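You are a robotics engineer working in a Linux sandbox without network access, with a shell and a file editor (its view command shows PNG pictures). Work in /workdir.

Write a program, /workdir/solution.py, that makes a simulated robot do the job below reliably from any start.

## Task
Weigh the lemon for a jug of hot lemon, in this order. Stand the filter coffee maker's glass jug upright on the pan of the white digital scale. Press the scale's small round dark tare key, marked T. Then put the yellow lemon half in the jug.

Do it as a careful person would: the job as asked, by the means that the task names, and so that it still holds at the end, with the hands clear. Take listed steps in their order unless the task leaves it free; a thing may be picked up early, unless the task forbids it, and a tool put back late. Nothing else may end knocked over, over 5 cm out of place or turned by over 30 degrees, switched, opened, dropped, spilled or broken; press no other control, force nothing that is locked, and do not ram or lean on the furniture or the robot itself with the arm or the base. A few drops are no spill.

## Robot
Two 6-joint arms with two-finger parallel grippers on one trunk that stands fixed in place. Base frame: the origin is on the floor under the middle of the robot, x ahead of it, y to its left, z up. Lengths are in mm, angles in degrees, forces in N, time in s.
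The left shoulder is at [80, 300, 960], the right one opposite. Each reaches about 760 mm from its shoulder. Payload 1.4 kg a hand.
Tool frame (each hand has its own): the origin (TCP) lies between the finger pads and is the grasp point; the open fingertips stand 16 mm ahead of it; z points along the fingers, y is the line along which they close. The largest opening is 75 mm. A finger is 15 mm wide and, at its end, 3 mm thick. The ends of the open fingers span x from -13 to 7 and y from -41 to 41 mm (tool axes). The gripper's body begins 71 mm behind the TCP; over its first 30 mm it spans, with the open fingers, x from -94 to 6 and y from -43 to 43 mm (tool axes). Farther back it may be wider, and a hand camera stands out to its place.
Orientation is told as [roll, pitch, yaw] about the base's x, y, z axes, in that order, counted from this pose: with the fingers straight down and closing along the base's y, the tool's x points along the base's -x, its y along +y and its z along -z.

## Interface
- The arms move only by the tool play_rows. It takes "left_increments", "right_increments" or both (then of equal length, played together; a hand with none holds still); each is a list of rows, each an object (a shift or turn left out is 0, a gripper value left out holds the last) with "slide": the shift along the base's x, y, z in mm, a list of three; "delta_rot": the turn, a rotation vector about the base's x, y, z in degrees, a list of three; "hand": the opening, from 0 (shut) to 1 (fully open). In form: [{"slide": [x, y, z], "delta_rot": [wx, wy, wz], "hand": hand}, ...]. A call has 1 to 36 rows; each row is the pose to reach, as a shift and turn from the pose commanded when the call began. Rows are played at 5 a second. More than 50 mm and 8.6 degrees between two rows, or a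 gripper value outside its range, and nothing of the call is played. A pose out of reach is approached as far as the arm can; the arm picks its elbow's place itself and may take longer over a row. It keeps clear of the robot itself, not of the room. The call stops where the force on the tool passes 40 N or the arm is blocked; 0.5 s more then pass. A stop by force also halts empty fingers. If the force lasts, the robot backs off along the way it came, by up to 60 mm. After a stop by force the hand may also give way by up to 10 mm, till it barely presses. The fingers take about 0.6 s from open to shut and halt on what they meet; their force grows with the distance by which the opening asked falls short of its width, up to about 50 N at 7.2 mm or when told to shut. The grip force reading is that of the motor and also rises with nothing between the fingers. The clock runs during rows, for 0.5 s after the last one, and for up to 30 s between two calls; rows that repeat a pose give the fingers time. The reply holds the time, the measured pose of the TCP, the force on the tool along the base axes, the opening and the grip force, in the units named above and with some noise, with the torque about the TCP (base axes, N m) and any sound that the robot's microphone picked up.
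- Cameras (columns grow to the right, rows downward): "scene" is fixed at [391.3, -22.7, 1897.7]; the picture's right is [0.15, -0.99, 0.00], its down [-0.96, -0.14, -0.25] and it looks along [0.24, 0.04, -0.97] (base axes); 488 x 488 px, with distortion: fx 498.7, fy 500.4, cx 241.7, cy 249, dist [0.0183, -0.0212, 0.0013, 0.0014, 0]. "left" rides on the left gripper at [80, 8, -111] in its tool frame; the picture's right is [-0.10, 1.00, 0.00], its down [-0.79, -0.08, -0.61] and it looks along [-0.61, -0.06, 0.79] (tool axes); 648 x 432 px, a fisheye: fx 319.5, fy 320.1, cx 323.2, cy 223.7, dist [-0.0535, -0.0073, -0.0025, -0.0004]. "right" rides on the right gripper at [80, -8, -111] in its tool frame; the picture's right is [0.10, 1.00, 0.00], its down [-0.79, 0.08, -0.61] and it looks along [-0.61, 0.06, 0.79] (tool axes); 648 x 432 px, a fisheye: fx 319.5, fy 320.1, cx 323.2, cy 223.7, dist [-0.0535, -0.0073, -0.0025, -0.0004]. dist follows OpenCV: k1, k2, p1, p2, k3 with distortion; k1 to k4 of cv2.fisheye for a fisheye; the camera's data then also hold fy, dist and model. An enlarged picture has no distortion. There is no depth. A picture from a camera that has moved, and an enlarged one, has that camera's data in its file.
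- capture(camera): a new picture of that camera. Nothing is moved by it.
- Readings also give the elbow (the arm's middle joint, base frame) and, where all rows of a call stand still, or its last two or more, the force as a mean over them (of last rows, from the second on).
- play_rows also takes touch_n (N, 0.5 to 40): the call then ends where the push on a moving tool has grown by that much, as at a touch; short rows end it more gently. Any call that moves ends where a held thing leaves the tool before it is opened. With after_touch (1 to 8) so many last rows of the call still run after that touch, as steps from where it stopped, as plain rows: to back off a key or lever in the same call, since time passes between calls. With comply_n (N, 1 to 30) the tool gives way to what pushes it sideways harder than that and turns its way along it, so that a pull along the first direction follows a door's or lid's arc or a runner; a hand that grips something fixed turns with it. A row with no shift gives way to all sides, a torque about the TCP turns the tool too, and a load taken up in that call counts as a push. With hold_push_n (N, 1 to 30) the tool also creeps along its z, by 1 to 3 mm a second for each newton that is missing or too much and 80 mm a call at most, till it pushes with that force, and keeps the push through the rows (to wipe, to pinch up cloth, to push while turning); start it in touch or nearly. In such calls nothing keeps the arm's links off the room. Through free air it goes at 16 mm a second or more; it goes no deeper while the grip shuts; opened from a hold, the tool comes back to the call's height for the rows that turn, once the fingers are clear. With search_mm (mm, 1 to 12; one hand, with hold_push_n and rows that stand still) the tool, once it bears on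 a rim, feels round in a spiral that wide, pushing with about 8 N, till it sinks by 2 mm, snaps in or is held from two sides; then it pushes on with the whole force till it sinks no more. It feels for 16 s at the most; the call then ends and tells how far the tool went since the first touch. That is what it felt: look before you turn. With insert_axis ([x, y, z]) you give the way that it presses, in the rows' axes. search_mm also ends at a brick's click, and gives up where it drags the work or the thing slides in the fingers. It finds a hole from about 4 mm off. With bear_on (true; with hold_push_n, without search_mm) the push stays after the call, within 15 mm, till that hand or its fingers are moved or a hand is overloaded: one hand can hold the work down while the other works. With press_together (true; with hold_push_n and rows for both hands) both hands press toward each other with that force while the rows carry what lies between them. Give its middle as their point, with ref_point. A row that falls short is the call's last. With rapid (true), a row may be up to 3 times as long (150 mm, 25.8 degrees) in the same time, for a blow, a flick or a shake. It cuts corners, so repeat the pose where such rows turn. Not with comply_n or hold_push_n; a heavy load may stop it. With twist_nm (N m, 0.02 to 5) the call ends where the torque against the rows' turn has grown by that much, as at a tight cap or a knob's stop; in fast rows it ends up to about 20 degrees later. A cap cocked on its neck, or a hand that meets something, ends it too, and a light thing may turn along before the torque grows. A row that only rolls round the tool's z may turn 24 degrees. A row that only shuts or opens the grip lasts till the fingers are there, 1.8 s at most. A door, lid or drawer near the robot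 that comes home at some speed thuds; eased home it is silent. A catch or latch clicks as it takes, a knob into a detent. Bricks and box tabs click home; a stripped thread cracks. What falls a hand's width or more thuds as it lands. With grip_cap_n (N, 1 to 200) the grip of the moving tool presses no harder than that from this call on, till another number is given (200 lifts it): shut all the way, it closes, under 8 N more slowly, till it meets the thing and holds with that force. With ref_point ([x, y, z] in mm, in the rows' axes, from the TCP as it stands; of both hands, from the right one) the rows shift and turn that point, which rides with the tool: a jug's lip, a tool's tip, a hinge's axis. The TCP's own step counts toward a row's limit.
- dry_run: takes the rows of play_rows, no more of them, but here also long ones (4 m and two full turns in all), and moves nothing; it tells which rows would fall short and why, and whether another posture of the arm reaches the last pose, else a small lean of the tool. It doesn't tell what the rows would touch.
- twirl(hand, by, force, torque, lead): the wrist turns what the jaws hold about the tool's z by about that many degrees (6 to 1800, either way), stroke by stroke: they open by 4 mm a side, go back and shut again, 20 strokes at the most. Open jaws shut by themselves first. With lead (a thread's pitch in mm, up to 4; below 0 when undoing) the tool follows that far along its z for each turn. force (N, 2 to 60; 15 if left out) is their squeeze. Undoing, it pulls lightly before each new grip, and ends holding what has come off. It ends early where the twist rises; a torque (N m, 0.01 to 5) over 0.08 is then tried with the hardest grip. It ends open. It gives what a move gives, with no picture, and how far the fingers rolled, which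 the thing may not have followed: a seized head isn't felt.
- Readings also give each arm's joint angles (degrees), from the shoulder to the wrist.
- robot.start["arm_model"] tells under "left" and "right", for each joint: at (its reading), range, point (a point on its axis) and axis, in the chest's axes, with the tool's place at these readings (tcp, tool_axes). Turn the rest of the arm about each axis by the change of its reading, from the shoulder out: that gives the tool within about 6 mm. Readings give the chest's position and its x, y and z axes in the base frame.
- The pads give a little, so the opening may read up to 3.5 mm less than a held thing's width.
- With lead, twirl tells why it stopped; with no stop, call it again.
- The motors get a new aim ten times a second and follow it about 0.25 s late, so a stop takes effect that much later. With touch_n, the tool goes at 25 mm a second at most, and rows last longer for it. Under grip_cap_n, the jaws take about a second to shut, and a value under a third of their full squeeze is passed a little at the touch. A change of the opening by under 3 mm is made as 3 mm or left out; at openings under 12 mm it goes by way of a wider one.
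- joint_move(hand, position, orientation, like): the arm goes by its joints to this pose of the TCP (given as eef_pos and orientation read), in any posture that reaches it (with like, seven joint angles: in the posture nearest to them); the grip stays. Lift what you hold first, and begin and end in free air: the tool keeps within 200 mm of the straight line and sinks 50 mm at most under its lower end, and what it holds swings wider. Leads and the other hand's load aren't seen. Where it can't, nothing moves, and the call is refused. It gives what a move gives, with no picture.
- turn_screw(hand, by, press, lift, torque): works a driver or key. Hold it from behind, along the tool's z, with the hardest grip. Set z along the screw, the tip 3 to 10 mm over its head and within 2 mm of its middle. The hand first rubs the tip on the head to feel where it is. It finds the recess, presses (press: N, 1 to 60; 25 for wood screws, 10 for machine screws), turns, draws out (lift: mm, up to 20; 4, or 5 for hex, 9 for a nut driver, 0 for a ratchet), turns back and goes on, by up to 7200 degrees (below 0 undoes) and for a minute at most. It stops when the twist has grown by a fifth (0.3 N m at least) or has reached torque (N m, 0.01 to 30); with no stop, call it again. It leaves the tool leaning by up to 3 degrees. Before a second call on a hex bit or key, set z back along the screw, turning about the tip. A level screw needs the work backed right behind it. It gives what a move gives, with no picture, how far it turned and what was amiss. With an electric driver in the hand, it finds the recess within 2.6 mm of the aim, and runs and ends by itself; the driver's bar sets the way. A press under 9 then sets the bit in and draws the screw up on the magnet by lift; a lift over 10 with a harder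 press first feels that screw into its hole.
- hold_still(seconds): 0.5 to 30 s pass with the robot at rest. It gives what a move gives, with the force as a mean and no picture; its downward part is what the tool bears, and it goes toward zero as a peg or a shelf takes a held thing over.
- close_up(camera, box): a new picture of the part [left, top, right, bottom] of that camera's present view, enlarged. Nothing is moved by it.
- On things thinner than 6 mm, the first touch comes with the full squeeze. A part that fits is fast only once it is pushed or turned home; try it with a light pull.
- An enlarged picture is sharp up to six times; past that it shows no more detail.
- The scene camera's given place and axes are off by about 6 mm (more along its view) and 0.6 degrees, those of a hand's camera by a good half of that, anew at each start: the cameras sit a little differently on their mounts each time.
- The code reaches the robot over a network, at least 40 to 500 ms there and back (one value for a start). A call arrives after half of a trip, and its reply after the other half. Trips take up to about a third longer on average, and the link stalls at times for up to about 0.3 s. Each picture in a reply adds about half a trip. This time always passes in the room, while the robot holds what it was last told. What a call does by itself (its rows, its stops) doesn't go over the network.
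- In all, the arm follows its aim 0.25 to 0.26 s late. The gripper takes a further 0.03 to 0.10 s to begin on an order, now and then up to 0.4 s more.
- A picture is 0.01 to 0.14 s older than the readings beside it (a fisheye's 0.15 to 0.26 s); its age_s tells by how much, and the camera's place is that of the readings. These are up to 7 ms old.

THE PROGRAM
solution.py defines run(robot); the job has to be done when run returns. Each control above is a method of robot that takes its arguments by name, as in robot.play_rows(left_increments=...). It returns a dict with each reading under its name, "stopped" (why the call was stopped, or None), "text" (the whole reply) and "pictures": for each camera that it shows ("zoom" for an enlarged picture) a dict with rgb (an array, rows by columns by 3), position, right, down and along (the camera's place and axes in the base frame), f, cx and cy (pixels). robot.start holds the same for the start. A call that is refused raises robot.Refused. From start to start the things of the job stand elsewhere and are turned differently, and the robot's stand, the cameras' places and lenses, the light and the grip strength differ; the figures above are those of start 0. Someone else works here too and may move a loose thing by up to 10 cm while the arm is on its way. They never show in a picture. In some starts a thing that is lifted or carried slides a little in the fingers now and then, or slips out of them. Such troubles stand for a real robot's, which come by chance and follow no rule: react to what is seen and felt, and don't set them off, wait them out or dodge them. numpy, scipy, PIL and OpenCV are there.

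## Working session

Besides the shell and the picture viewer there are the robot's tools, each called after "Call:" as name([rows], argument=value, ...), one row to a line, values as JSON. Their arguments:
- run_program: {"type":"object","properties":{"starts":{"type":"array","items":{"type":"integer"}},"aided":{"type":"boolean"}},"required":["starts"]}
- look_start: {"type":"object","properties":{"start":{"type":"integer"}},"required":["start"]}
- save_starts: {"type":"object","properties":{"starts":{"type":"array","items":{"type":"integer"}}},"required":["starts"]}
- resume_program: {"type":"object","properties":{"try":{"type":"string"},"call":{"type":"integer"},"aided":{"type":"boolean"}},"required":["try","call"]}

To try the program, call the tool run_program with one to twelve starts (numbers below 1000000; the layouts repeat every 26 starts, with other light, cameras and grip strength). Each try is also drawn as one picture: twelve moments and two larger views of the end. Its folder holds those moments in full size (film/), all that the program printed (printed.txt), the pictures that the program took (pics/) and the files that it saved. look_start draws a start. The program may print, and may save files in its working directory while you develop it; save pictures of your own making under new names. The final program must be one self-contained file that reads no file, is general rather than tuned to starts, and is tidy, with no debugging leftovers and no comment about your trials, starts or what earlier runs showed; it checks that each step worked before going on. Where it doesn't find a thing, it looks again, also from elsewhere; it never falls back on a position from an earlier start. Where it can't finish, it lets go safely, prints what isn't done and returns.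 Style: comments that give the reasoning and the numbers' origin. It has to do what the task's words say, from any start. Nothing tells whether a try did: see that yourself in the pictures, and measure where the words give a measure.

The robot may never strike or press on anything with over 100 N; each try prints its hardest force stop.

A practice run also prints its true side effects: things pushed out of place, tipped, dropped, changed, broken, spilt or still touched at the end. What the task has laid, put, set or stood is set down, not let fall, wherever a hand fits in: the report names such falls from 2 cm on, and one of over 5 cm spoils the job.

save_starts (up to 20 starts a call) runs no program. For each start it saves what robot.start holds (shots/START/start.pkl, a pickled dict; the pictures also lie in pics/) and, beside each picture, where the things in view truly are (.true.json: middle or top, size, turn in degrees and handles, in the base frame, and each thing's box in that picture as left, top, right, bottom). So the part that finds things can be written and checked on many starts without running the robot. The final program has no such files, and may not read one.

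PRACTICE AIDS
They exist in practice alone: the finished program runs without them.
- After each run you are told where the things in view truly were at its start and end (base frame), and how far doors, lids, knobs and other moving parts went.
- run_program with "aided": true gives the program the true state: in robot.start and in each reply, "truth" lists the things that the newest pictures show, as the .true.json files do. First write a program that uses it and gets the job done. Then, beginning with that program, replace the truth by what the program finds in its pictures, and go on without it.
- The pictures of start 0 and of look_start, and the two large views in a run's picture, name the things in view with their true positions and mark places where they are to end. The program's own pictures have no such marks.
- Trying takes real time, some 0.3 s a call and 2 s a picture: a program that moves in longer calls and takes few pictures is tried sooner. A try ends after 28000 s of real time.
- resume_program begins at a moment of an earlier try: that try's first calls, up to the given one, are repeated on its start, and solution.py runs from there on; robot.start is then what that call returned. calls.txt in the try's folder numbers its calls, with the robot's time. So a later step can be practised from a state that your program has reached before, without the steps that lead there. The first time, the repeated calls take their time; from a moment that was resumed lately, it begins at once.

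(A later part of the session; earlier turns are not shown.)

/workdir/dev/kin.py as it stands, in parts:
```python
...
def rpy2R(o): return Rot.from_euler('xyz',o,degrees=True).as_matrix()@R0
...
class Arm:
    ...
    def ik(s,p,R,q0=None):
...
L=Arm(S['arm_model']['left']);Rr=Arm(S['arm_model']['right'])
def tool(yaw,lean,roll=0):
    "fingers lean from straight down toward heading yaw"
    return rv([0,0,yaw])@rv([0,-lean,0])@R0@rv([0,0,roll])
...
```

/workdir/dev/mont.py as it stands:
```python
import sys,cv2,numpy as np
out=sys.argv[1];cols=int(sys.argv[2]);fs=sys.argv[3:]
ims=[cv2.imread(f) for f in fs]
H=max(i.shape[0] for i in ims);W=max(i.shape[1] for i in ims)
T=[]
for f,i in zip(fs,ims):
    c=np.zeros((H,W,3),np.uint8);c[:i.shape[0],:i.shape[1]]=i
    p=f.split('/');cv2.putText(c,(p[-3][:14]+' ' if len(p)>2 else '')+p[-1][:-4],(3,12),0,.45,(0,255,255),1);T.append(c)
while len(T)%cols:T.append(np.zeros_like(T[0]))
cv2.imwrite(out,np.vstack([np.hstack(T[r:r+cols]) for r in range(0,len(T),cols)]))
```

View /workdir/dev/a.png

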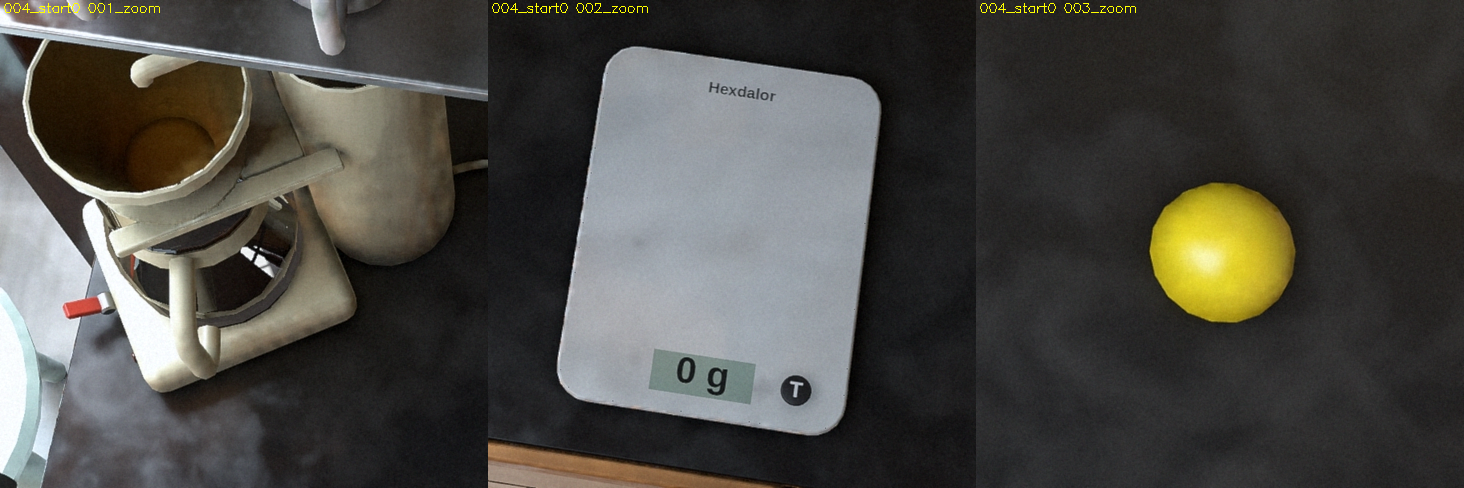

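View /workdir/dev/b.png

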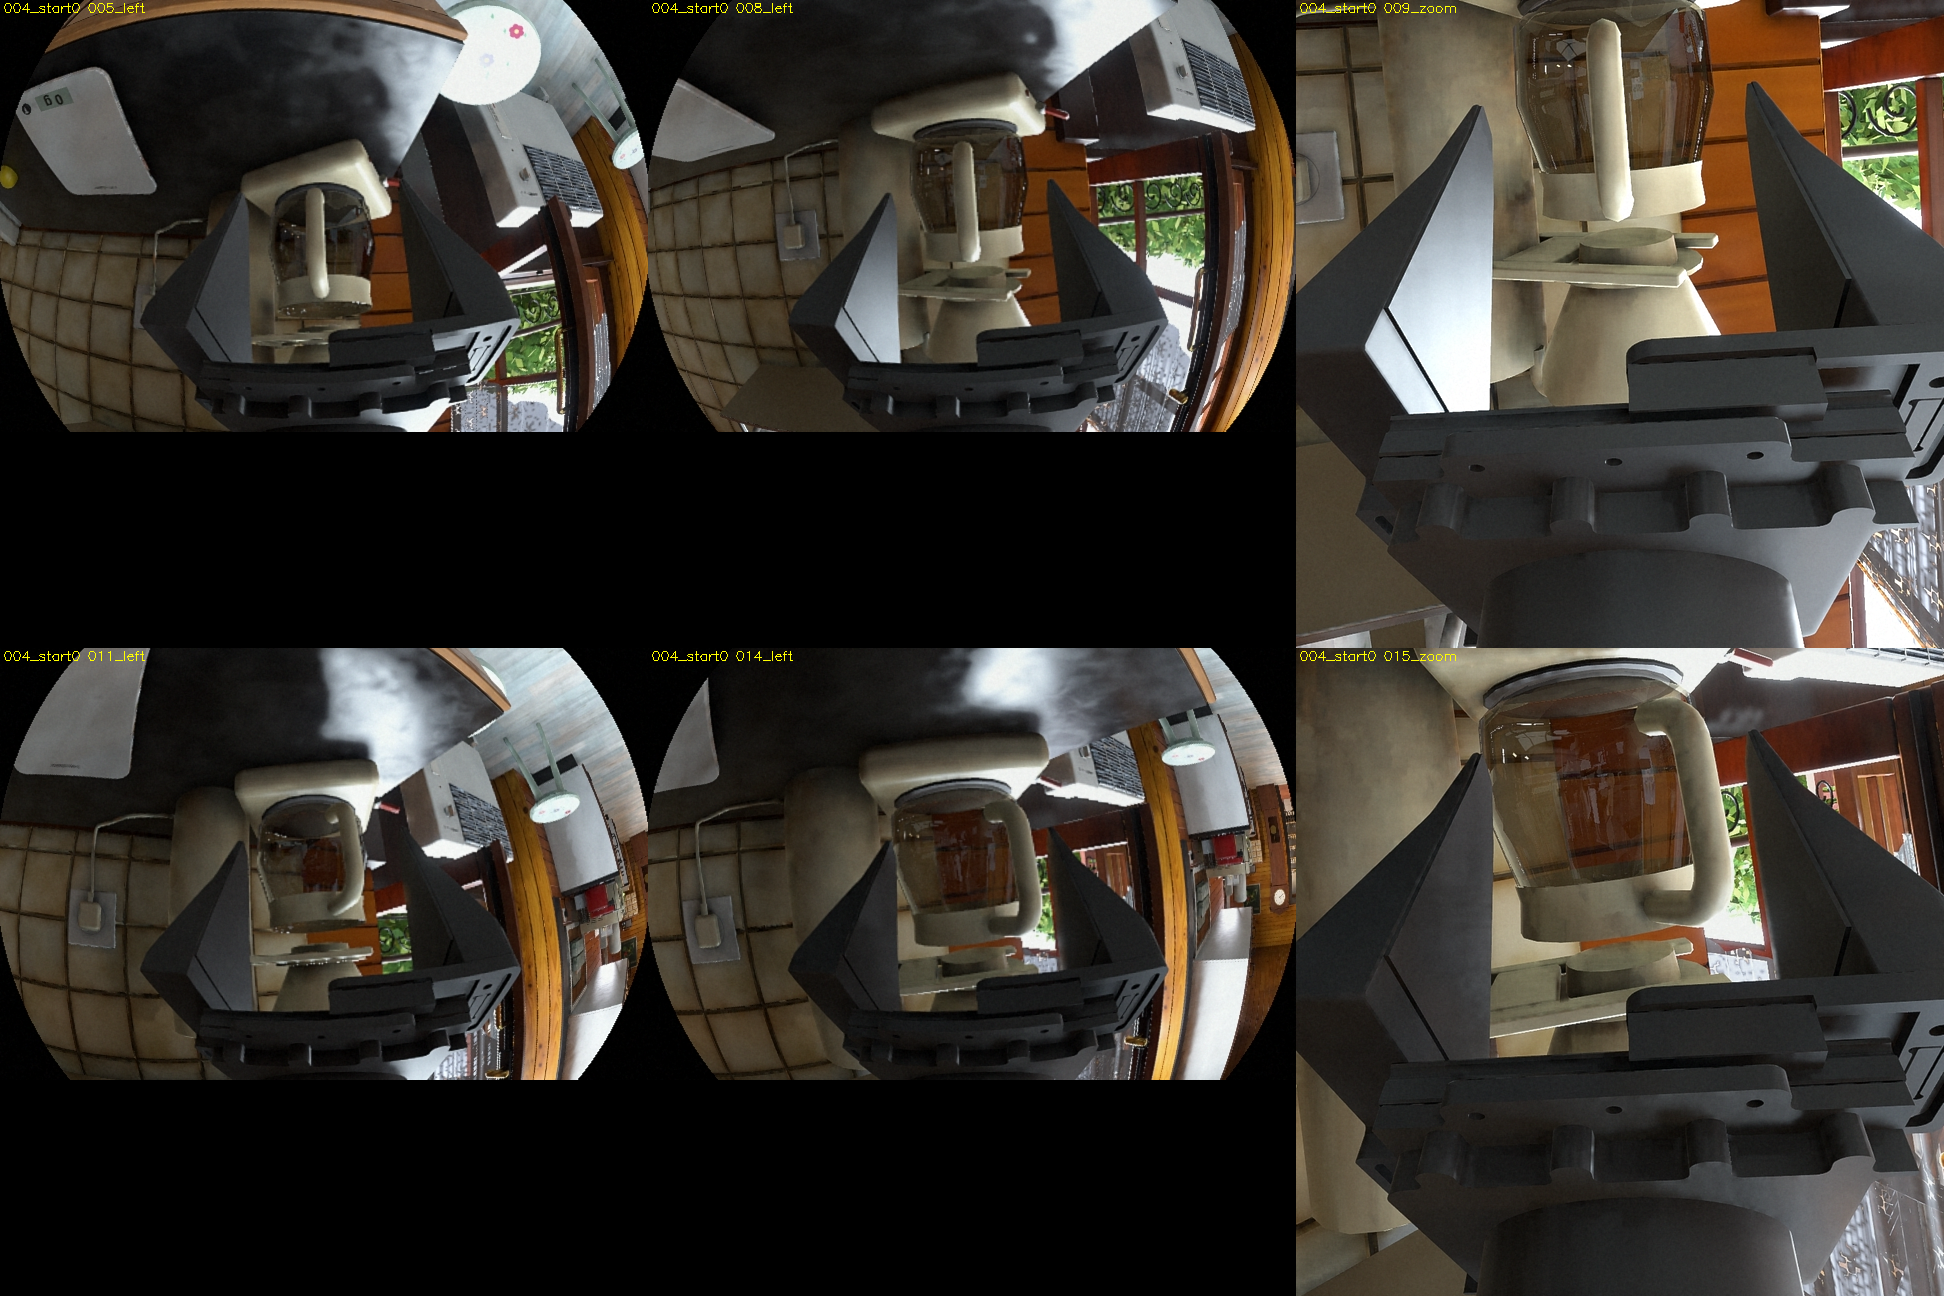

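```bash
cd /workdir; cat > dev/cam.py <<'E'
import numpy as np, json, cv2
from scipy.spatial.transform import Rotation as Rot
def load(path):
    d=json.load(open(path[:-4]+'.json')); d['rgb']=cv2.imread(path)[:,:,::-1].copy(); return d
class Cam:
    def __init__(s,p):
        s.p=p; s.rgb=p['rgb']; s.pos=np.array(p['position'],float)
        R=np.array([p['right'],p['down'],p['along']],float).T; u,_,v=np.linalg.svd(R); s.R=u@v
        s.f=np.array([p['f'],p.get('fy',p['f'])]); s.c=np.array([p['cx'],p['cy']]); s.model=p.get('model'); s.k=np.array(p.get('dist',[0]*5),float)
    def proj(s,P):
        q=(np.asarray(P,float)-s.pos)@s.R; x,y,z=q[...,0],q[...,1],q[...,2]; k=s.k
        if s.model=='fisheye':
            r=np.hypot(x,y)+1e-9; t=np.arctan2(r,z); g=t*(1+k[0]*t**2+k[1]*t**4+k[2]*t**6+k[3]*t**8)/r
            return np.stack([x*g,y*g],-1)*s.f+s.c
        x=x/z;y=y/z;r=x*x+y*y;g=1+k[0]*r+k[1]*r*r+k[4]*r**3
        return np.stack([x*g+2*k[2]*x*y+k[3]*(r+2*x*x),y*g+k[2]*(r+2*y*y)+2*k[3]*x*y],-1)*s.f+s.c
    def ray(s,uv):
        uv=np.asarray(uv,float); n=((uv-s.c)/s.f).reshape(-1,2); k=s.k
        if s.model=='fisheye':
            d=np.hypot(*n.T)+1e-9;t=d.copy()
            for _ in range(20): t=d/(1+k[0]*t**2+k[1]*t**4+k[2]*t**6+k[3]*t**8)
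            q=np.c_[n*(np.sin(t)/d)[:,None],np.cos(t)]
        else:
            q=np.c_[cv2.undistortPoints(n[:,None],np.eye(3),k)[:,0],np.ones(len(n))]; q/=np.linalg.norm(q,axis=1)[:,None]
        return (q@s.R.T).reshape(uv.shape[:-1]+(3,))
    def hit(s,uv,z,ax=2):
        r=s.ray(uv); return s.pos+r*((z-s.pos[ax])/r[...,ax])[...,None]
    def warp(s,P):
        m=s.proj(P).astype(np.float32); return cv2.remap(s.rgb,m[...,0],m[...,1],cv2.INTER_LINEAR)
E
cat > dev/m1.py <<'E'
import sys; sys.path.insert(0,'dev')
from cam import *; from kin import *
np.set_printoptions(precision=1,suppress=True)
P='runs/004_start0/pics/'
c=Cam(load(P+'002_zoom.png'))
X,Y=np.meshgrid(np.arange(800,520,-.25),np.arange(70,-170,-.25),indexing='ij')
im=c.warp(np.stack([X,Y,X*0+808],-1)); g=im.mean(2)
m=(g>100).astype(np.uint8); cs,h=cv2.findContours(m,cv2.RETR_CCOMP,1)
cs=sorted(cs,key=cv2.contourArea)[::-1]
def w(p): return np.array([800-p[1]*.25,70-p[0]*.25])
r=cv2.minAreaRect(cs[0]); print('scale',w(r[0]),np.array(r[1])*.25,r[2],'corner r',np.sqrt((r[1][0]*r[1][1]-cv2.contourArea(cs[0]))/16/(4-np.pi)))
for k in cs[1:4]:
    q=cv2.minAreaRect(k); print(w(q[0])-w(r[0]),np.array(q[1])*.25)
gr=cv2.GaussianBlur(im[...,1].astype(float)-im[...,0],(0,0),2)>12
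k=max(cv2.findContours(gr.astype(np.uint8),0,1)[0],key=cv2.contourArea);q=cv2.minAreaRect(k); print('display',w(q[0])-w(r[0]),np.array(q[1])*.25)
# finger inner face in tool frame
c=Cam(load(P+'008_left.png')); T=np.array([561.1,215.2,923.5]);R=rpy2R([-0.2,-59.1,12.5])
print('cam in tool',(c.pos-T)@R, R.T@c.R)
Xt,Zt=np.meshgrid(np.arange(-100,20,.2),np.arange(-90,30,.2),indexing='ij')
outs=[]
for y in (-37.5,37.5):
    im=c.warp(T+np.stack([Xt,Xt*0+y,Zt],-1)@R.T); im=(255*(im/255.)**.6).astype(np.uint8)
    for v in range(-100,21,10):
        cv2.line(im,(0,int((v+100)*5)),(600,int((v+100)*5)),(255,0,0) if v==0 else (0,160,0),1); cv2.line(im,(int((v+90)*5),0),(int((v+90)*5),600),(255,0,0) if v==0 else (0,160,0),1)
    outs.append(im)
cv2.imwrite('dev/a.png',np.hstack(outs)[:,:,::-1])
E
python3 dev/m1.py; cat runs/004_start0/pics/009_zoom.json
```

```text
scale [642.9 -54.2] [170. 220.] 0.31480881571769714 corner r 26.608687286031163
[-85.4 -55.1] [18.  18.2]
[-86.8  -8.7] [11.2 16.8]
[-82.8  10. ] [11.  15.8]
display [-85.4  -0. ] [24.5 60.5]
cam in tool [  80.8    8.7 -110.9] [[-0.1 -0.8 -0.6]
 [ 1.  -0.1 -0.1]
 [-0.  -0.6  0.8]]
{"position": [425.7, 194.5, 911.1], "right": [-0.1639, 0.983, 0.0821], "down": [-0.1012, -0.0996, 0.9899], "along": [0.9813, 0.1539, 0.1158], "f": 525.5, "cx": 321.5, "cy": 157.1, "age_s": 0.24}
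```

View /workdir/dev/a.png

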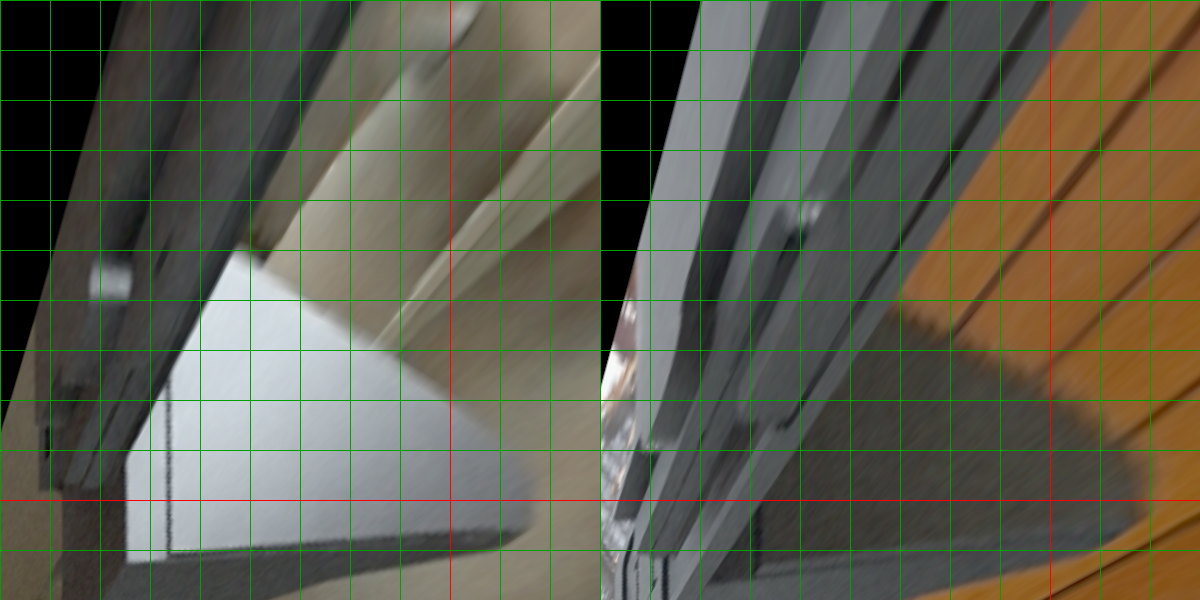

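```bash
cd /workdir; cat > dev/m2.py <<'E'
import sys; sys.path.insert(0,'dev')
from kin import *; import json
np.set_printoptions(precision=0,suppress=True)
print('max radial reach (from joint 1 axis) of TCP, rows z, cols lean; elbow>=20')
Rr.rg[3,0]=20;L.rg[3,0]=20
leans=(0,10,20,30,35,40,45,50,60,70,80,90)
print('    ',leans)
for z in (803,823,880,910,940,980,1020):
    o=[]
    for lean in leans:
        q,e=Rr.ik(np.array([500,-300,z]),tool(0,lean)); lo,hi=400,800
        for _ in range(9):
            m=(lo+hi)/2; q2,e=Rr.ik(np.array([60+m,-300,z]),tool(0,lean),q)
            if e<.5: lo=m
            else: hi=m
        o.append(int(lo))
    print(z,o)
for s in range(26):
    d={x['name']:x for x in json.load(open(f'shots/{s}/pics/000_scene.true.json'))['things']}
    sc=np.array(d['kitchen scale']['centre'][:2]);le=np.array(d['lemon half']['centre'][:2]);pan=sc+[18,0];key=sc+[-86,-55]
    f=lambda p,y:int(np.hypot(p[0]-60,p[1]-y))
    print(s,'pan L',f(pan,300),'R',f(pan,-300),'key R',f(key,-300),'lemon R',f(le,-300),'lemon-scale',le-sc)
E
python3 dev/m2.py
```

```text
max radial reach (from joint 1 axis) of TCP, rows z, cols lean; elbow>=20
     (0, 10, 20, 30, 35, 40, 45, 50, 60, 70, 80, 90)
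803 [485, 527, 570, 612, 633, 653, 672, 690, 721, 745, 759, 763]
823 [481, 523, 566, 609, 630, 651, 671, 689, 721, 746, 761, 767]
880 [464, 507, 550, 596, 617, 639, 660, 680, 715, 744, 764, 775]
910 [448, 496, 540, 585, 608, 630, 652, 672, 710, 741, 763, 775]
940 [426, 482, 527, 573, 596, 619, 642, 663, 703, 735, 760, 775]
980 [400, 454, 506, 553, 577, 601, 625, 647, 690, 726, 753, 771]
1020 [400, 412, 479, 528, 553, 578, 603, 628, 673, 713, 743, 765]
0 pan L 709 R 667 key R 550 lemon R 657 lemon-scale [  57. -252.]
1 pan L 676 R 581 key R 465 lemon R 503 lemon-scale [ -25. -188.]
2 pan L 762 R 636 key R 523 lemon R 589 lemon-scale [ -16. -236.]
3 pan L 750 R 578 key R 467 lemon R 656 lemon-scale [ 100. -205.]
4 pan L 715 R 662 key R 545 lemon R 638 lemon-scale [  32. -150.]
5 pan L 799 R 624 key R 515 lemon R 612 lemon-scale [   9. -154.]
6 pan L 753 R 668 key R 553 lemon R 544 lemon-scale [ -77. -158.]
7 pan L 738 R 603 key R 490 lemon R 614 lemon-scale [  27. -308.]
8 pan L 736 R 649 key R 534 lemon R 490 lemon-scale [-112. -149.]
9 pan L 775 R 631 key R 519 lemon R 616 lemon-scale [  12. -208.]
10 pan L 768 R 634 key R 521 lemon R 634 lemon-scale [  34. -173.]
11 pan L 685 R 591 key R 475 lemon R 568 lemon-scale [  27. -258.]
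12 pan L 663 R 623 key R 506 lemon R 659 lemon-scale [ 101. -152.]
13 pan L 752 R 641 key R 526 lemon R 594 lemon-scale [ -17. -287.]
14 pan L 780 R 630 key R 518 lemon R 624 lemon-scale [  20. -201.]
15 pan L 749 R 664 key R 549 lemon R 594 lemon-scale [ -28. -287.]
16 pan L 828 R 619 key R 514 lemon R 501 lemon-scale [-112. -162.]
17 pan L 817 R 621 key R 514 lemon R 614 lemon-scale [   1. -195.]
18 pan L 869 R 618 key R 518 lemon R 664 lemon-scale [  40. -165.]
19 pan L 683 R 588 key R 472 lemon R 661 lemon-scale [ 125. -184.]
20 pan L 862 R 618 key R 517 lemon R 521 lemon-scale [-100. -145.]
21 pan L 697 R 605 key R 489 lemon R 492 lemon-scale [ -64. -153.]
22 pan L 818 R 679 key R 568 lemon R 647 lemon-scale [  -3. -155.]
23 pan L 667 R 620 key R 502 lemon R 643 lemon-scale [  93. -255.]
24 pan L 700 R 608 key R 492 lemon R 495 lemon-scale [ -66. -133.]
25 pan L 859 R 670 key R 564 lemon R 645 lemon-scale [ -10. -144.]
```

```bash
cd /workdir; cat > dev/head.py <<'E'
import numpy as np, pickle, json
from scipy.spatial.transform import Rotation as Rot
np.set_printoptions(precision=1,suppress=True)
R0=np.diag([-1.,1,-1])
def rpy2R(o): return Rot.from_euler('xyz',o,degrees=True).as_matrix()@R0
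def rv(v): return Rot.from_rotvec(np.radians(v)).as_matrix()
def tool(yaw,lean,roll=0): return rv([0,0,yaw])@rv([0,-lean,0])@R0@rv([0,0,roll])
def hd(a): return np.array([np.cos(np.radians(a)),np.sin(np.radians(a)),0])
UP=np.array([0,0,1.])
class X:
    def __init__(s,robot): s.r=robot; s.last=robot.start; s.log=[]; s.truth={t['name']:t for t in robot.start.get('truth',[])}
    def pose(s,h): return np.array(s.last[h+'_eef_pos']),rpy2R(s.last[h+'_orientation'])
    def show(s,h,tag):
        r=s.last; print(tag,r['clock'],'p',r[h+'_eef_pos'],'o',r[h+'_orientation'],'F',r[h+'_wrist_force'],r.get(h+'_mean force'),'T',r[h+'_wrist_torque'],'g',r[h+'_grip_width'],r[h+'_grip_force'],'STOP',r['stopped'])
        for l in r['text'].split('\n'):
            if not l.startswith(('left_','right_','chest','clock','left joints','right joints')): print('     #',l)
    def go(s,h,p=None,R=None,g=None,v=25,hold=1,**kw):
        p0,Rc=s.pose(h); p=p0 if p is None else np.array(p,float); R=Rc if R is None else R
        d=p-p0; w=np.degrees(Rot.from_matrix(R@Rc.T).as_rotvec())
        n=min(int(max(np.linalg.norm(d)/v,np.linalg.norm(w)/6))+1,36-hold)
        rows=[dict(slide=list(d*min(i,n)/n),delta_rot=list(w*min(i,n)/n)) for i in range(1,n+1+hold)]
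        if g is not None:
            for r in rows: r['hand']=g
        s.last=s.r.play_rows(**{h+'_increments':rows},**kw); s.show(h,'GO %s %s'%(h,p))
    def grip(s,h,g,**kw):
        s.last=s.r.play_rows(**{h+'_increments':[dict(hand=g)]*3},**kw); s.show(h,'GRIP')
    def snap(s,c,box=None):
        r=s.r.capture(camera=c) if box is None else s.r.close_up(camera=c,box=box)
        for t in r.get('truth',[]): s.truth[t['name']]=t
        j=s.truth.get('coffee jug'); print('  SNAP',c,box,j and (j['centre'],j['yaw'],j['tilt'],j['handles']))
        s.log.append((c,box,r,s.last)); pickle.dump(s.log,open('log.pkl','wb'))
        return r
E
cat dev/head.py > solution.py; cat >> solution.py <<'E'
def run(robot):
    x=X(robot); T=x.truth; L='left'
    H=np.array(T['coffee jug']['handles'][0]); yaw=T['coffee jug']['yaw']+180; ax=H+103*hd(yaw); ax[2]=828
    R=tool(yaw,75)
    x.go(L,ax-200*hd(yaw)+100*UP,R); x.snap(L)
    x.go(L,ax-150*hd(yaw)+90*UP,R); x.snap(L)
    x.go(L,ax-90*hd(yaw)+85*UP,R,v=10); x.go(L,ax-90*hd(yaw)+85*UP,R,v=10); x.snap(L)
    x.grip(L,0); x.snap(L)
    x.go(L,ax-90*hd(yaw)+97*UP,R,v=5); x.snap(L)
    x.go(L,ax-90*hd(yaw)+97*UP,R,v=5); x.snap(L)
    x.go(L,ax-90*hd(yaw)-140*hd(yaw+10)+97*UP,R,v=12); x.snap(L)
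    pan=np.array(T['kitchen scale pan']['top']); y2=-35
    x.go(L,pan-90*hd(y2)+110*UP,tool(y2,75),v=20); x.snap(L); x.snap('scene',[180,170,350,340])
    x.go(L,pan-90*hd(y2)+65*UP,tool(y2,75),v=3,touch_n=6); x.snap(L)
    x.grip(L,1); x.snap(L)
    x.go(L,pan-190*hd(y2)+100*UP,tool(y2,70),v=15); x.snap(L); x.snap(L,[200,60,450,310])
    x.go(L,[430,250,950],tool(-35,50)); x.snap(L); x.snap('scene',[200,170,350,320])
    Rr='right'
    x.go(Rr,[540,-230,930],tool(40,60)); x.snap(Rr); x.snap(Rr,[200,60,450,310])
    x.go(Rr,[600,-240,900],tool(60,60)); x.snap(Rr); x.snap(Rr,[200,60,450,310])
E
```

```text
(no output)
```

Call:
run_program(starts=[0], aided=true)

```text
start 0: the program ran to its end; ended at 44 s after 34 calls; force stops 0; side effects: none; picture: runs/005_start0/film.png
truly, at the start (base frame, mm): coffee jug middle [740.0, 251.0, 892.0], turned -168.0 degrees; kitchen scale pan top [678.0, -48.0, 808.0], turned -90.0 degrees; kitchen scale tare button middle [574.0, -103.0, 809.0], slid to -0.0 (shut 0.0, open 2.0); lemon half middle [717.0, -300.0, 803.0], turned 47.0 degrees; corner cupboard second drawer middle [643.0, -250.0, 678.0], slid to 0.0 (shut 0.0, open 266.0); coffee maker switch middle [714.0, 336.0, 814.0], turned to 0.0 degrees (shut 0.0, open 50.0); corner cupboard first drawer middle [643.0, 150.0, 678.0], slid to 0.0 (shut 0.0, open 266.0); kitchen scale middle [660.0, -48.0, 799.0], turned -90.0 degrees; coffee filter cone middle [764.0, 256.0, 1023.0], turned -148.0 degrees; filter coffee maker middle [789.0, 216.0, 944.0], turned -148.0 degrees
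truly, at the end (base frame, mm): coffee jug middle [656.0, -24.0, 872.0], turned 143.0 degrees; kitchen scale pan top [678.0, -48.0, 808.0], turned -90.0 degrees; kitchen scale tare button middle [574.0, -103.0, 809.0], slid to -0.0 (shut 0.0, open 2.0); lemon half middle [717.0, -300.0, 803.0], turned 47.0 degrees; kitchen scale middle [660.0, -48.0, 799.0], turned -90.0 degrees; corner cupboard second drawer middle [643.0, -250.0, 678.0], slid to 0.0 (shut 0.0, open 266.0); coffee maker switch middle [714.0, 336.0, 814.0], turned to 0.0 degrees (shut 0.0, open 50.0); coffee filter cone middle [764.0, 256.0, 1023.0], turned -148.0 degrees; corner cupboard first drawer middle [643.0, 150.0, 678.0], slid to 0.0 (shut 0.0, open 266.0); filter coffee maker middle [789.0, 216.0, 944.0], turned -148.0 degrees; mug middle [783.0, -93.0, 1228.0], turned -170.0 degrees; filter coffee maker plug middle [948.0, -20.0, 930.0], turned -90.0 degrees; filter coffee maker cord middle [907.0, 16.0, 817.0]
truly, parts that move: kitchen scale tare button slides from 0 (shut) to 2 (open) mm: -0 at the start, -0 to -0 on the way, -0 at the end; corner cupboard second drawer slides from 0 (shut) to 266 (open) mm: 0 at the start, 0 to 0 on the way, 0 at the end; coffee maker switch turns from 0 (shut) to 50 (open) degrees: 0 at the start, 0 to 0 on the way, 0 at the end; corner cupboard first drawer slides from 0 (shut) to 266 (open) mm: 0 at the start, 0 to 0 on the way, 0 at the end
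10.4] o [9.0, -71.3, 3.4] F [6.7, -2.3, -5.7] None T [0.0, 0.21, -0.09] g 13.4 50.0 STOP None
  SNAP left None ([606.0, 208.0, 879.0], -168.0, 4, [[529.0, 191.0, 892.0]])
GO left [604.3   3.6 918. ] 23.6 p [600.8, 9.4, 914.5] o [-15.1, -73.0, -18.9] F [-6.5, 2.9, -1.7] None T [0.04, 0.06, 0.08] g 13.4 49.7 STOP None
  SNAP left None ([657.0, -20.0, 883.0], 147.0, 7, [[592.0, 24.0, 894.0]])
  SNAP scene [180, 170, 350, 340] ([657.0, -20.0, 883.0], 147.0, 7, [[592.0, 24.0, 894.0]])
GO left [604.3   3.6 873. ] 26.2 p [601.2, 9.1, 907.9] o [-13.9, -72.8, -20.1] F [0.3, -0.8, 0.1] None T [0.06, -0.05, 0.1] g 13.4 50.8 STOP stopped in row 4 (left hand): the force on the tool changed by as much as was asked; the commanded pose now lies on the row's line, as far along as the tool got
     # stopped in row 4 (left hand): the force on the tool changed by as much as was asked; the commanded pose now lies on the row's line, as far along as the tool got
  SNAP left None ([658.0, -20.0, 877.0], 147.0, 6, [[593.0, 24.0, 889.0]])
GRIP 28.5 p [601.0, 8.8, 907.9] o [-13.9, -72.8, -20.2] F [-0.2, 0.1, -0.1] [0.24, 0.11, -0.3] T [-0.04, 0.02, -0.01] g 74.9 0.0 STOP None
  SNAP left None ([656.0, -24.0, 872.0], 143.0, 0, [[593.0, 23.0, 883.0]])
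GO left [522.4  61.  908. ] 31.4 p [522.5, 60.1, 903.4] o [-0.8, -69.3, -34.1] F [4.3, -2.5, -2.4] None T [-0.02, 0.08, 0.01] g 74.9 0.0 STOP None
  SNAP left None ([656.0, -24.0, 872.0], 143.0, 0, [[593.0, 23.0, 883.0]])
  SNAP left [200, 60, 450, 310] ([656.0, -24.0, 872.0], 143.0, 0, [[593.0, 23.0, 883.0]])
GO left [430. 250. 950.] 35.2 p [427.2, 250.6, 949.8] o [-0.4, -50.2, -34.5] F [1.4, -1.1, -2.1] None T [0.0, -0.01, 0.06] g 74.9 0.0 STOP None
  SNAP left None ([656.0, -24.0, 872.0], 143.0, 0, [[593.0, 23.0, 883.0]])
  SNAP scene [200, 170, 350, 320] ([656.0, -24.0, 872.0], 143.0, 0, [[593.0, 23.0, 883.0]])
GO right [ 540. -230.  930.] 39.6 p [541.2, -228.8, 934.8] o [-0.5, -60.1, 40.4] F [0.3, 0.3, 1.7] None T [-0.04, 0.09, -0.04] g 74.9 0.0 STOP None
  SNAP right None ([656.0, -24.0, 872.0], 143.0, 0, [[593.0, 23.0, 883.0]])
  SNAP right [200, 60, 450, 310] ([656.0, -24.0, 872.0], 143.0, 0, [[593.0, 23.0, 883.0]])
GO right [ 600. -240.  900.] 42.4 p [597.7, -239.6, 898.1] o [-0.1, -59.7, 59.5] F [-6.5, 0.8, -1.7] None T [-0.07, -0.01, -0.04] g 74.9 0.0 STOP None
  SNAP right None ([656.0, -24.0, 872.0], 143.0, 0, [[593.0, 23.0, 883.0]])
  SNAP right [200, 60, 450, 310] ([656.0, -24.0, 872.0], 143.0, 0, [[593.0, 23.0, 883.0]])
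```

```bash
cd /workdir; head -22 runs/005_start0/printed.txt | cut -c1-220; ls runs/005_start0/pics/*.png | xargs -n1 basename | tr '\n' ' '; P=runs/005_start0/pics; F=$(ls $P/*left.png | tail -n +2); python3 dev/mont.py dev/a.png 3 $(echo $F | cut -d' ' -f1,2,3,4,6,7,8,11,12)
```

```text
GO left [568.1 214.8 928. ] 3.5 p [569.6, 215.7, 933.8] o [-2.0, -75.5, 13.9] F [-3.7, 1.5, 2.4] None T [-0.03, 0.01, 0.01] g 74.9 0.1 STOP None
  SNAP left None ([740.0, 251.0, 892.0], -168.0, 0, [[663.0, 235.0, 903.0]])
GO left [617.  225.2 918. ] 5.6 p [613.8, 224.4, 916.6] o [0.5, -75.1, 11.8] F [-4.5, 0.5, 0.3] None T [-0.06, -0.07, 0.09] g 74.9 0.1 STOP None
  SNAP left None ([740.0, 251.0, 892.0], -168.0, 0, [[663.0, 235.0, 903.0]])
GO left [675.7 237.7 913. ] 8.5 p [676.0, 236.5, 914.5] o [0.0, -75.2, 12.3] F [-5.0, 0.1, 1.1] None T [-0.01, -0.06, 0.06] g 74.9 0.1 STOP None
GO left [675.7 237.7 913. ] 9.7 p [676.0, 237.5, 911.5] o [0.6, -74.7, 11.1] F [-6.2, 1.6, 2.8] None T [0.0, 0.04, 0.01] g 74.9 0.0 STOP None
  SNAP left None ([740.0, 251.0, 892.0], -168.0, 0, [[663.0, 235.0, 903.0]])
GRIP 12.0 p [676.8, 238.1, 911.5] o [0.7, -74.7, 10.8] F [-2.6, 0.1, 0.7] [-2.56, 0.15, 0.71] T [-0.01, 0.02, 0.04] g 12.8 50.2 STOP None
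  SNAP left None ([740.0, 252.0, 892.0], -169.0, 0, [[663.0, 236.0, 903.0]])
GO left [675.7 237.7 925. ] 14.1 p [677.0, 237.7, 913.2] o [0.6, -74.5, 10.9] F [1.0, -0.4, -2.6] None T [-0.01, -0.25, -0.05] g 12.8 49.9 STOP None
  SNAP left None ([740.0, 252.0, 892.0], -169.0, 0, [[663.0, 236.0, 903.0]])
GO left [675.7 237.7 925. ] 16.3 p [673.6, 237.0, 916.1] o [1.9, -73.6, 9.8] F [1.8, -0.1, -2.5] None T [0.0, -0.17, -0.08] g 12.8 50.0 STOP None
  SNAP left None ([737.0, 252.0, 894.0], -168.0, 1, [[660.0, 237.0, 906.0]])
GO left [545.9 185.3 925. ] 20.1 p [539.0, 188.8, 910.4] o [9.0, -71.3, 3.4] F [6.7, -2.3, -5.7] None T [0.0, 0.21, -0.09] g 13.4 50.0 STOP None
  SNAP left None ([606.0, 208.0, 879.0], -168.0, 4, [[529.0, 191.0, 892.0]])
GO left [604.3   3.6 918. ] 23.6 p [600.8, 9.4, 914.5] o [-15.1, -73.0, -18.9] F [-6.5, 2.9, -1.7] None T [0.04, 0.06, 0.08] g 13.4 49.7 STOP None
  SNAP left None ([657.0, -20.0, 883.0], 147.0, 7, [[592.0, 24.0, 894.0]])
  SNAP scene [180, 170, 350, 340] ([657.0, -20.0, 883.0], 147.0, 7, [[592.0, 24.0, 894.0]])
GO left [604.3   3.6 873. ] 26.2 p [601.2, 9.1, 907.9] o [-13.9, -72.8, -20.1] F [0.3, -0.8, 0.1] None T [0.06, -0.05, 0.1] g 13.4 50.8 STOP stopped in row 4 (left hand): the force on the tool changed by as much as was a
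     # stopped in row 4 (left hand): the force on the tool changed by as much as was asked; the commanded pose now lies on the row's line, as far along as the tool got
  SNAP left None ([658.0, -20.0, 877.0], 147.0, 6, [[593.0, 24.0, 889.0]])
GRIP 28.5 p [601.0, 8.8, 907.9] o [-13.9, -72.8, -20.2] F [-0.2, 0.1, -0.1] [0.24, 0.11, -0.3] T [-0.04, 0.02, -0.01] g 74.9 0.0 STOP None
000_left.png 000_right.png 000_scene.png 002_left.png 005_left.png 008_left.png 011_left.png 013_left.png 015_left.png 018_left.png 020_left.png 021_zoom.png 024_left.png 026_left.png 029_left.png 030_zoom.png 032_left.png 033_zoom.png 036_right.png 037_zoom.png 039_right.png 040_zoom.png 
```

View /workdir/dev/a.png

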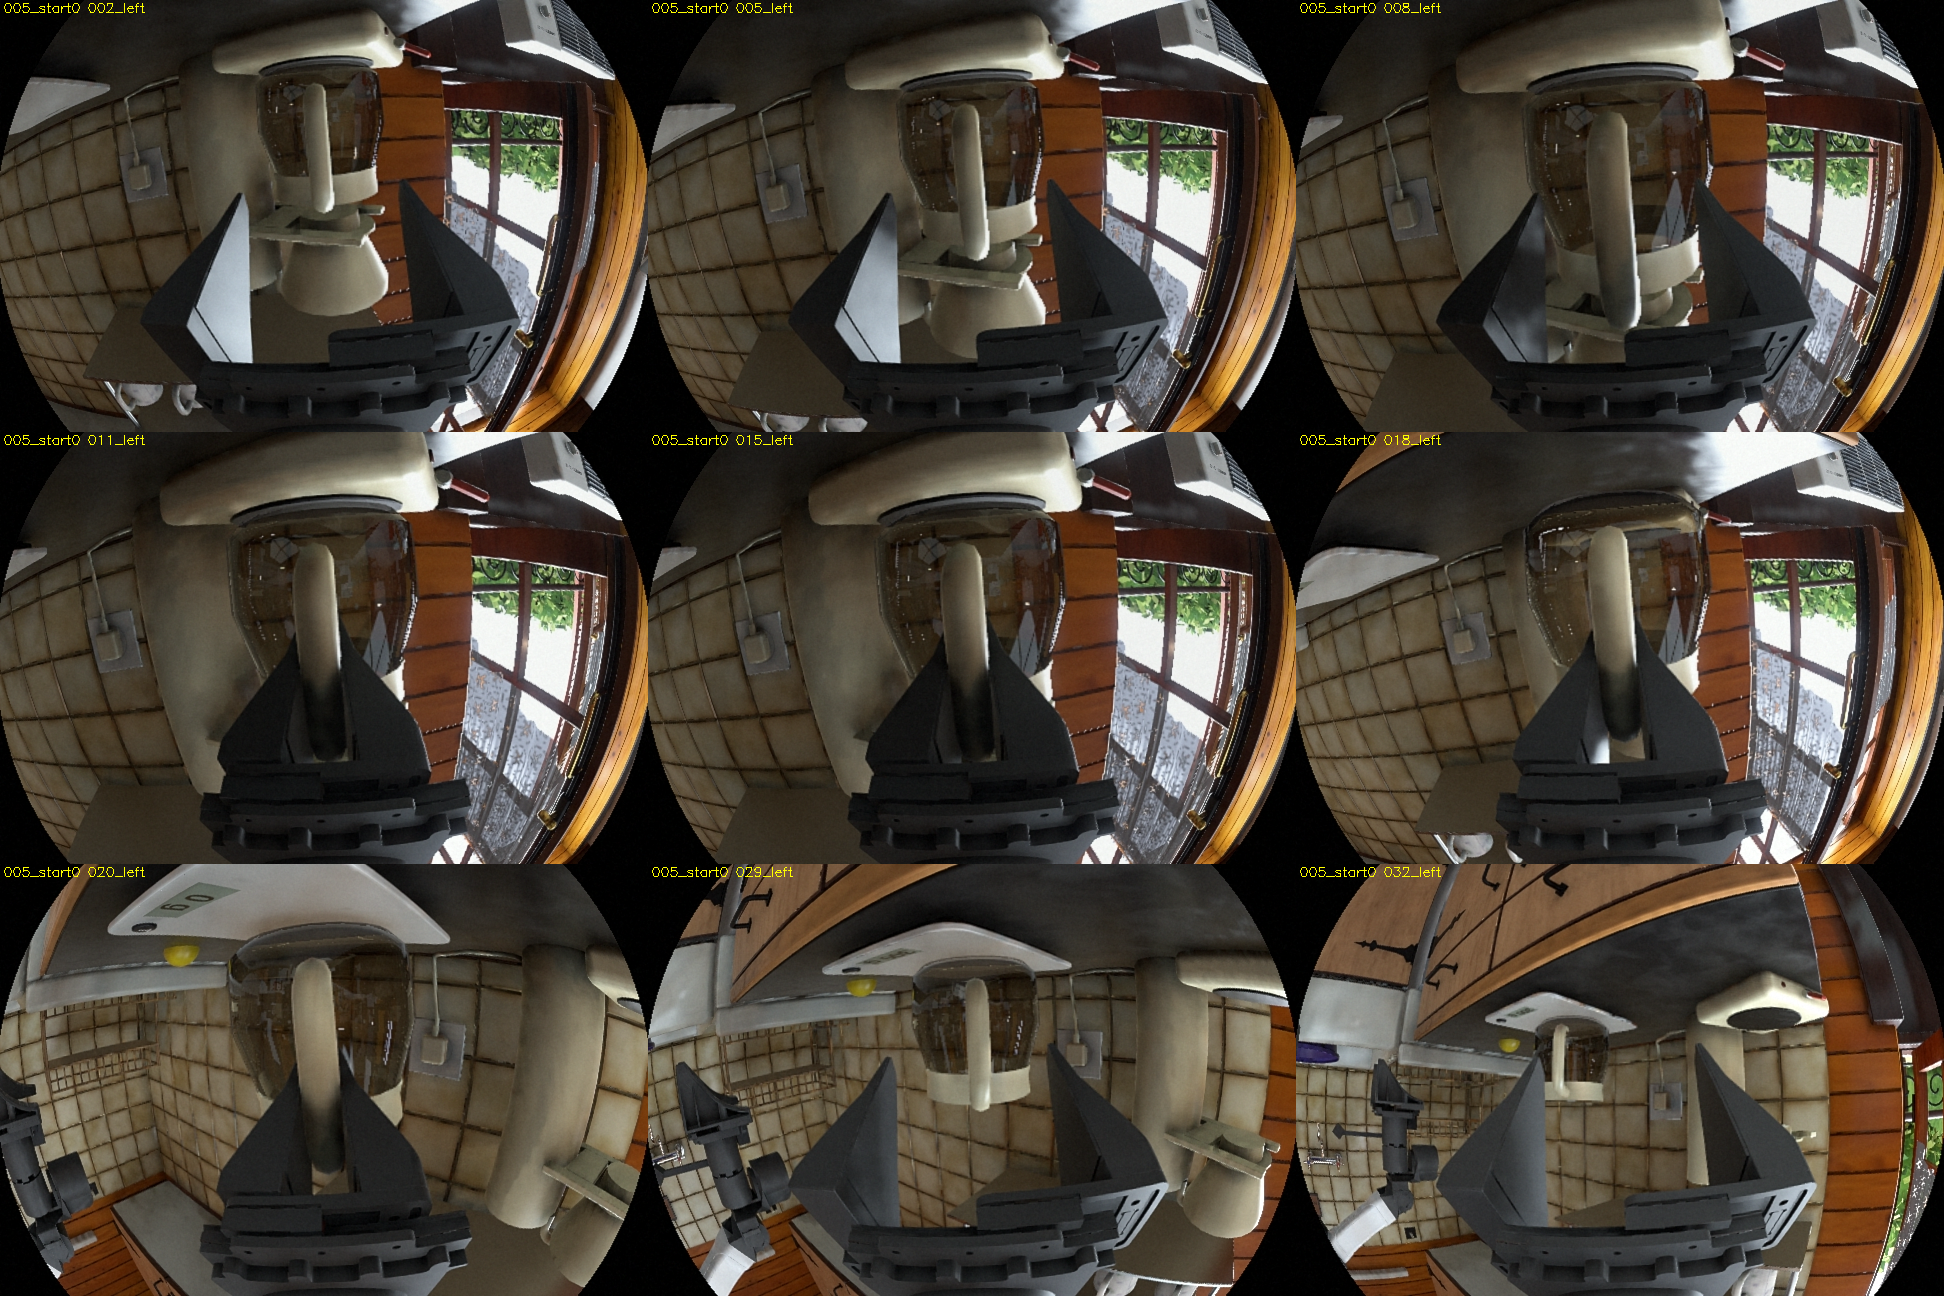

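```bash
cd /workdir; P=runs/005_start0/pics; python3 dev/mont.py dev/a.png 3 $P/033_zoom.png $P/030_zoom.png $P/037_zoom.png $P/040_zoom.png $P/036_right.png $P/039_right.png
```

```text
(no output)
```

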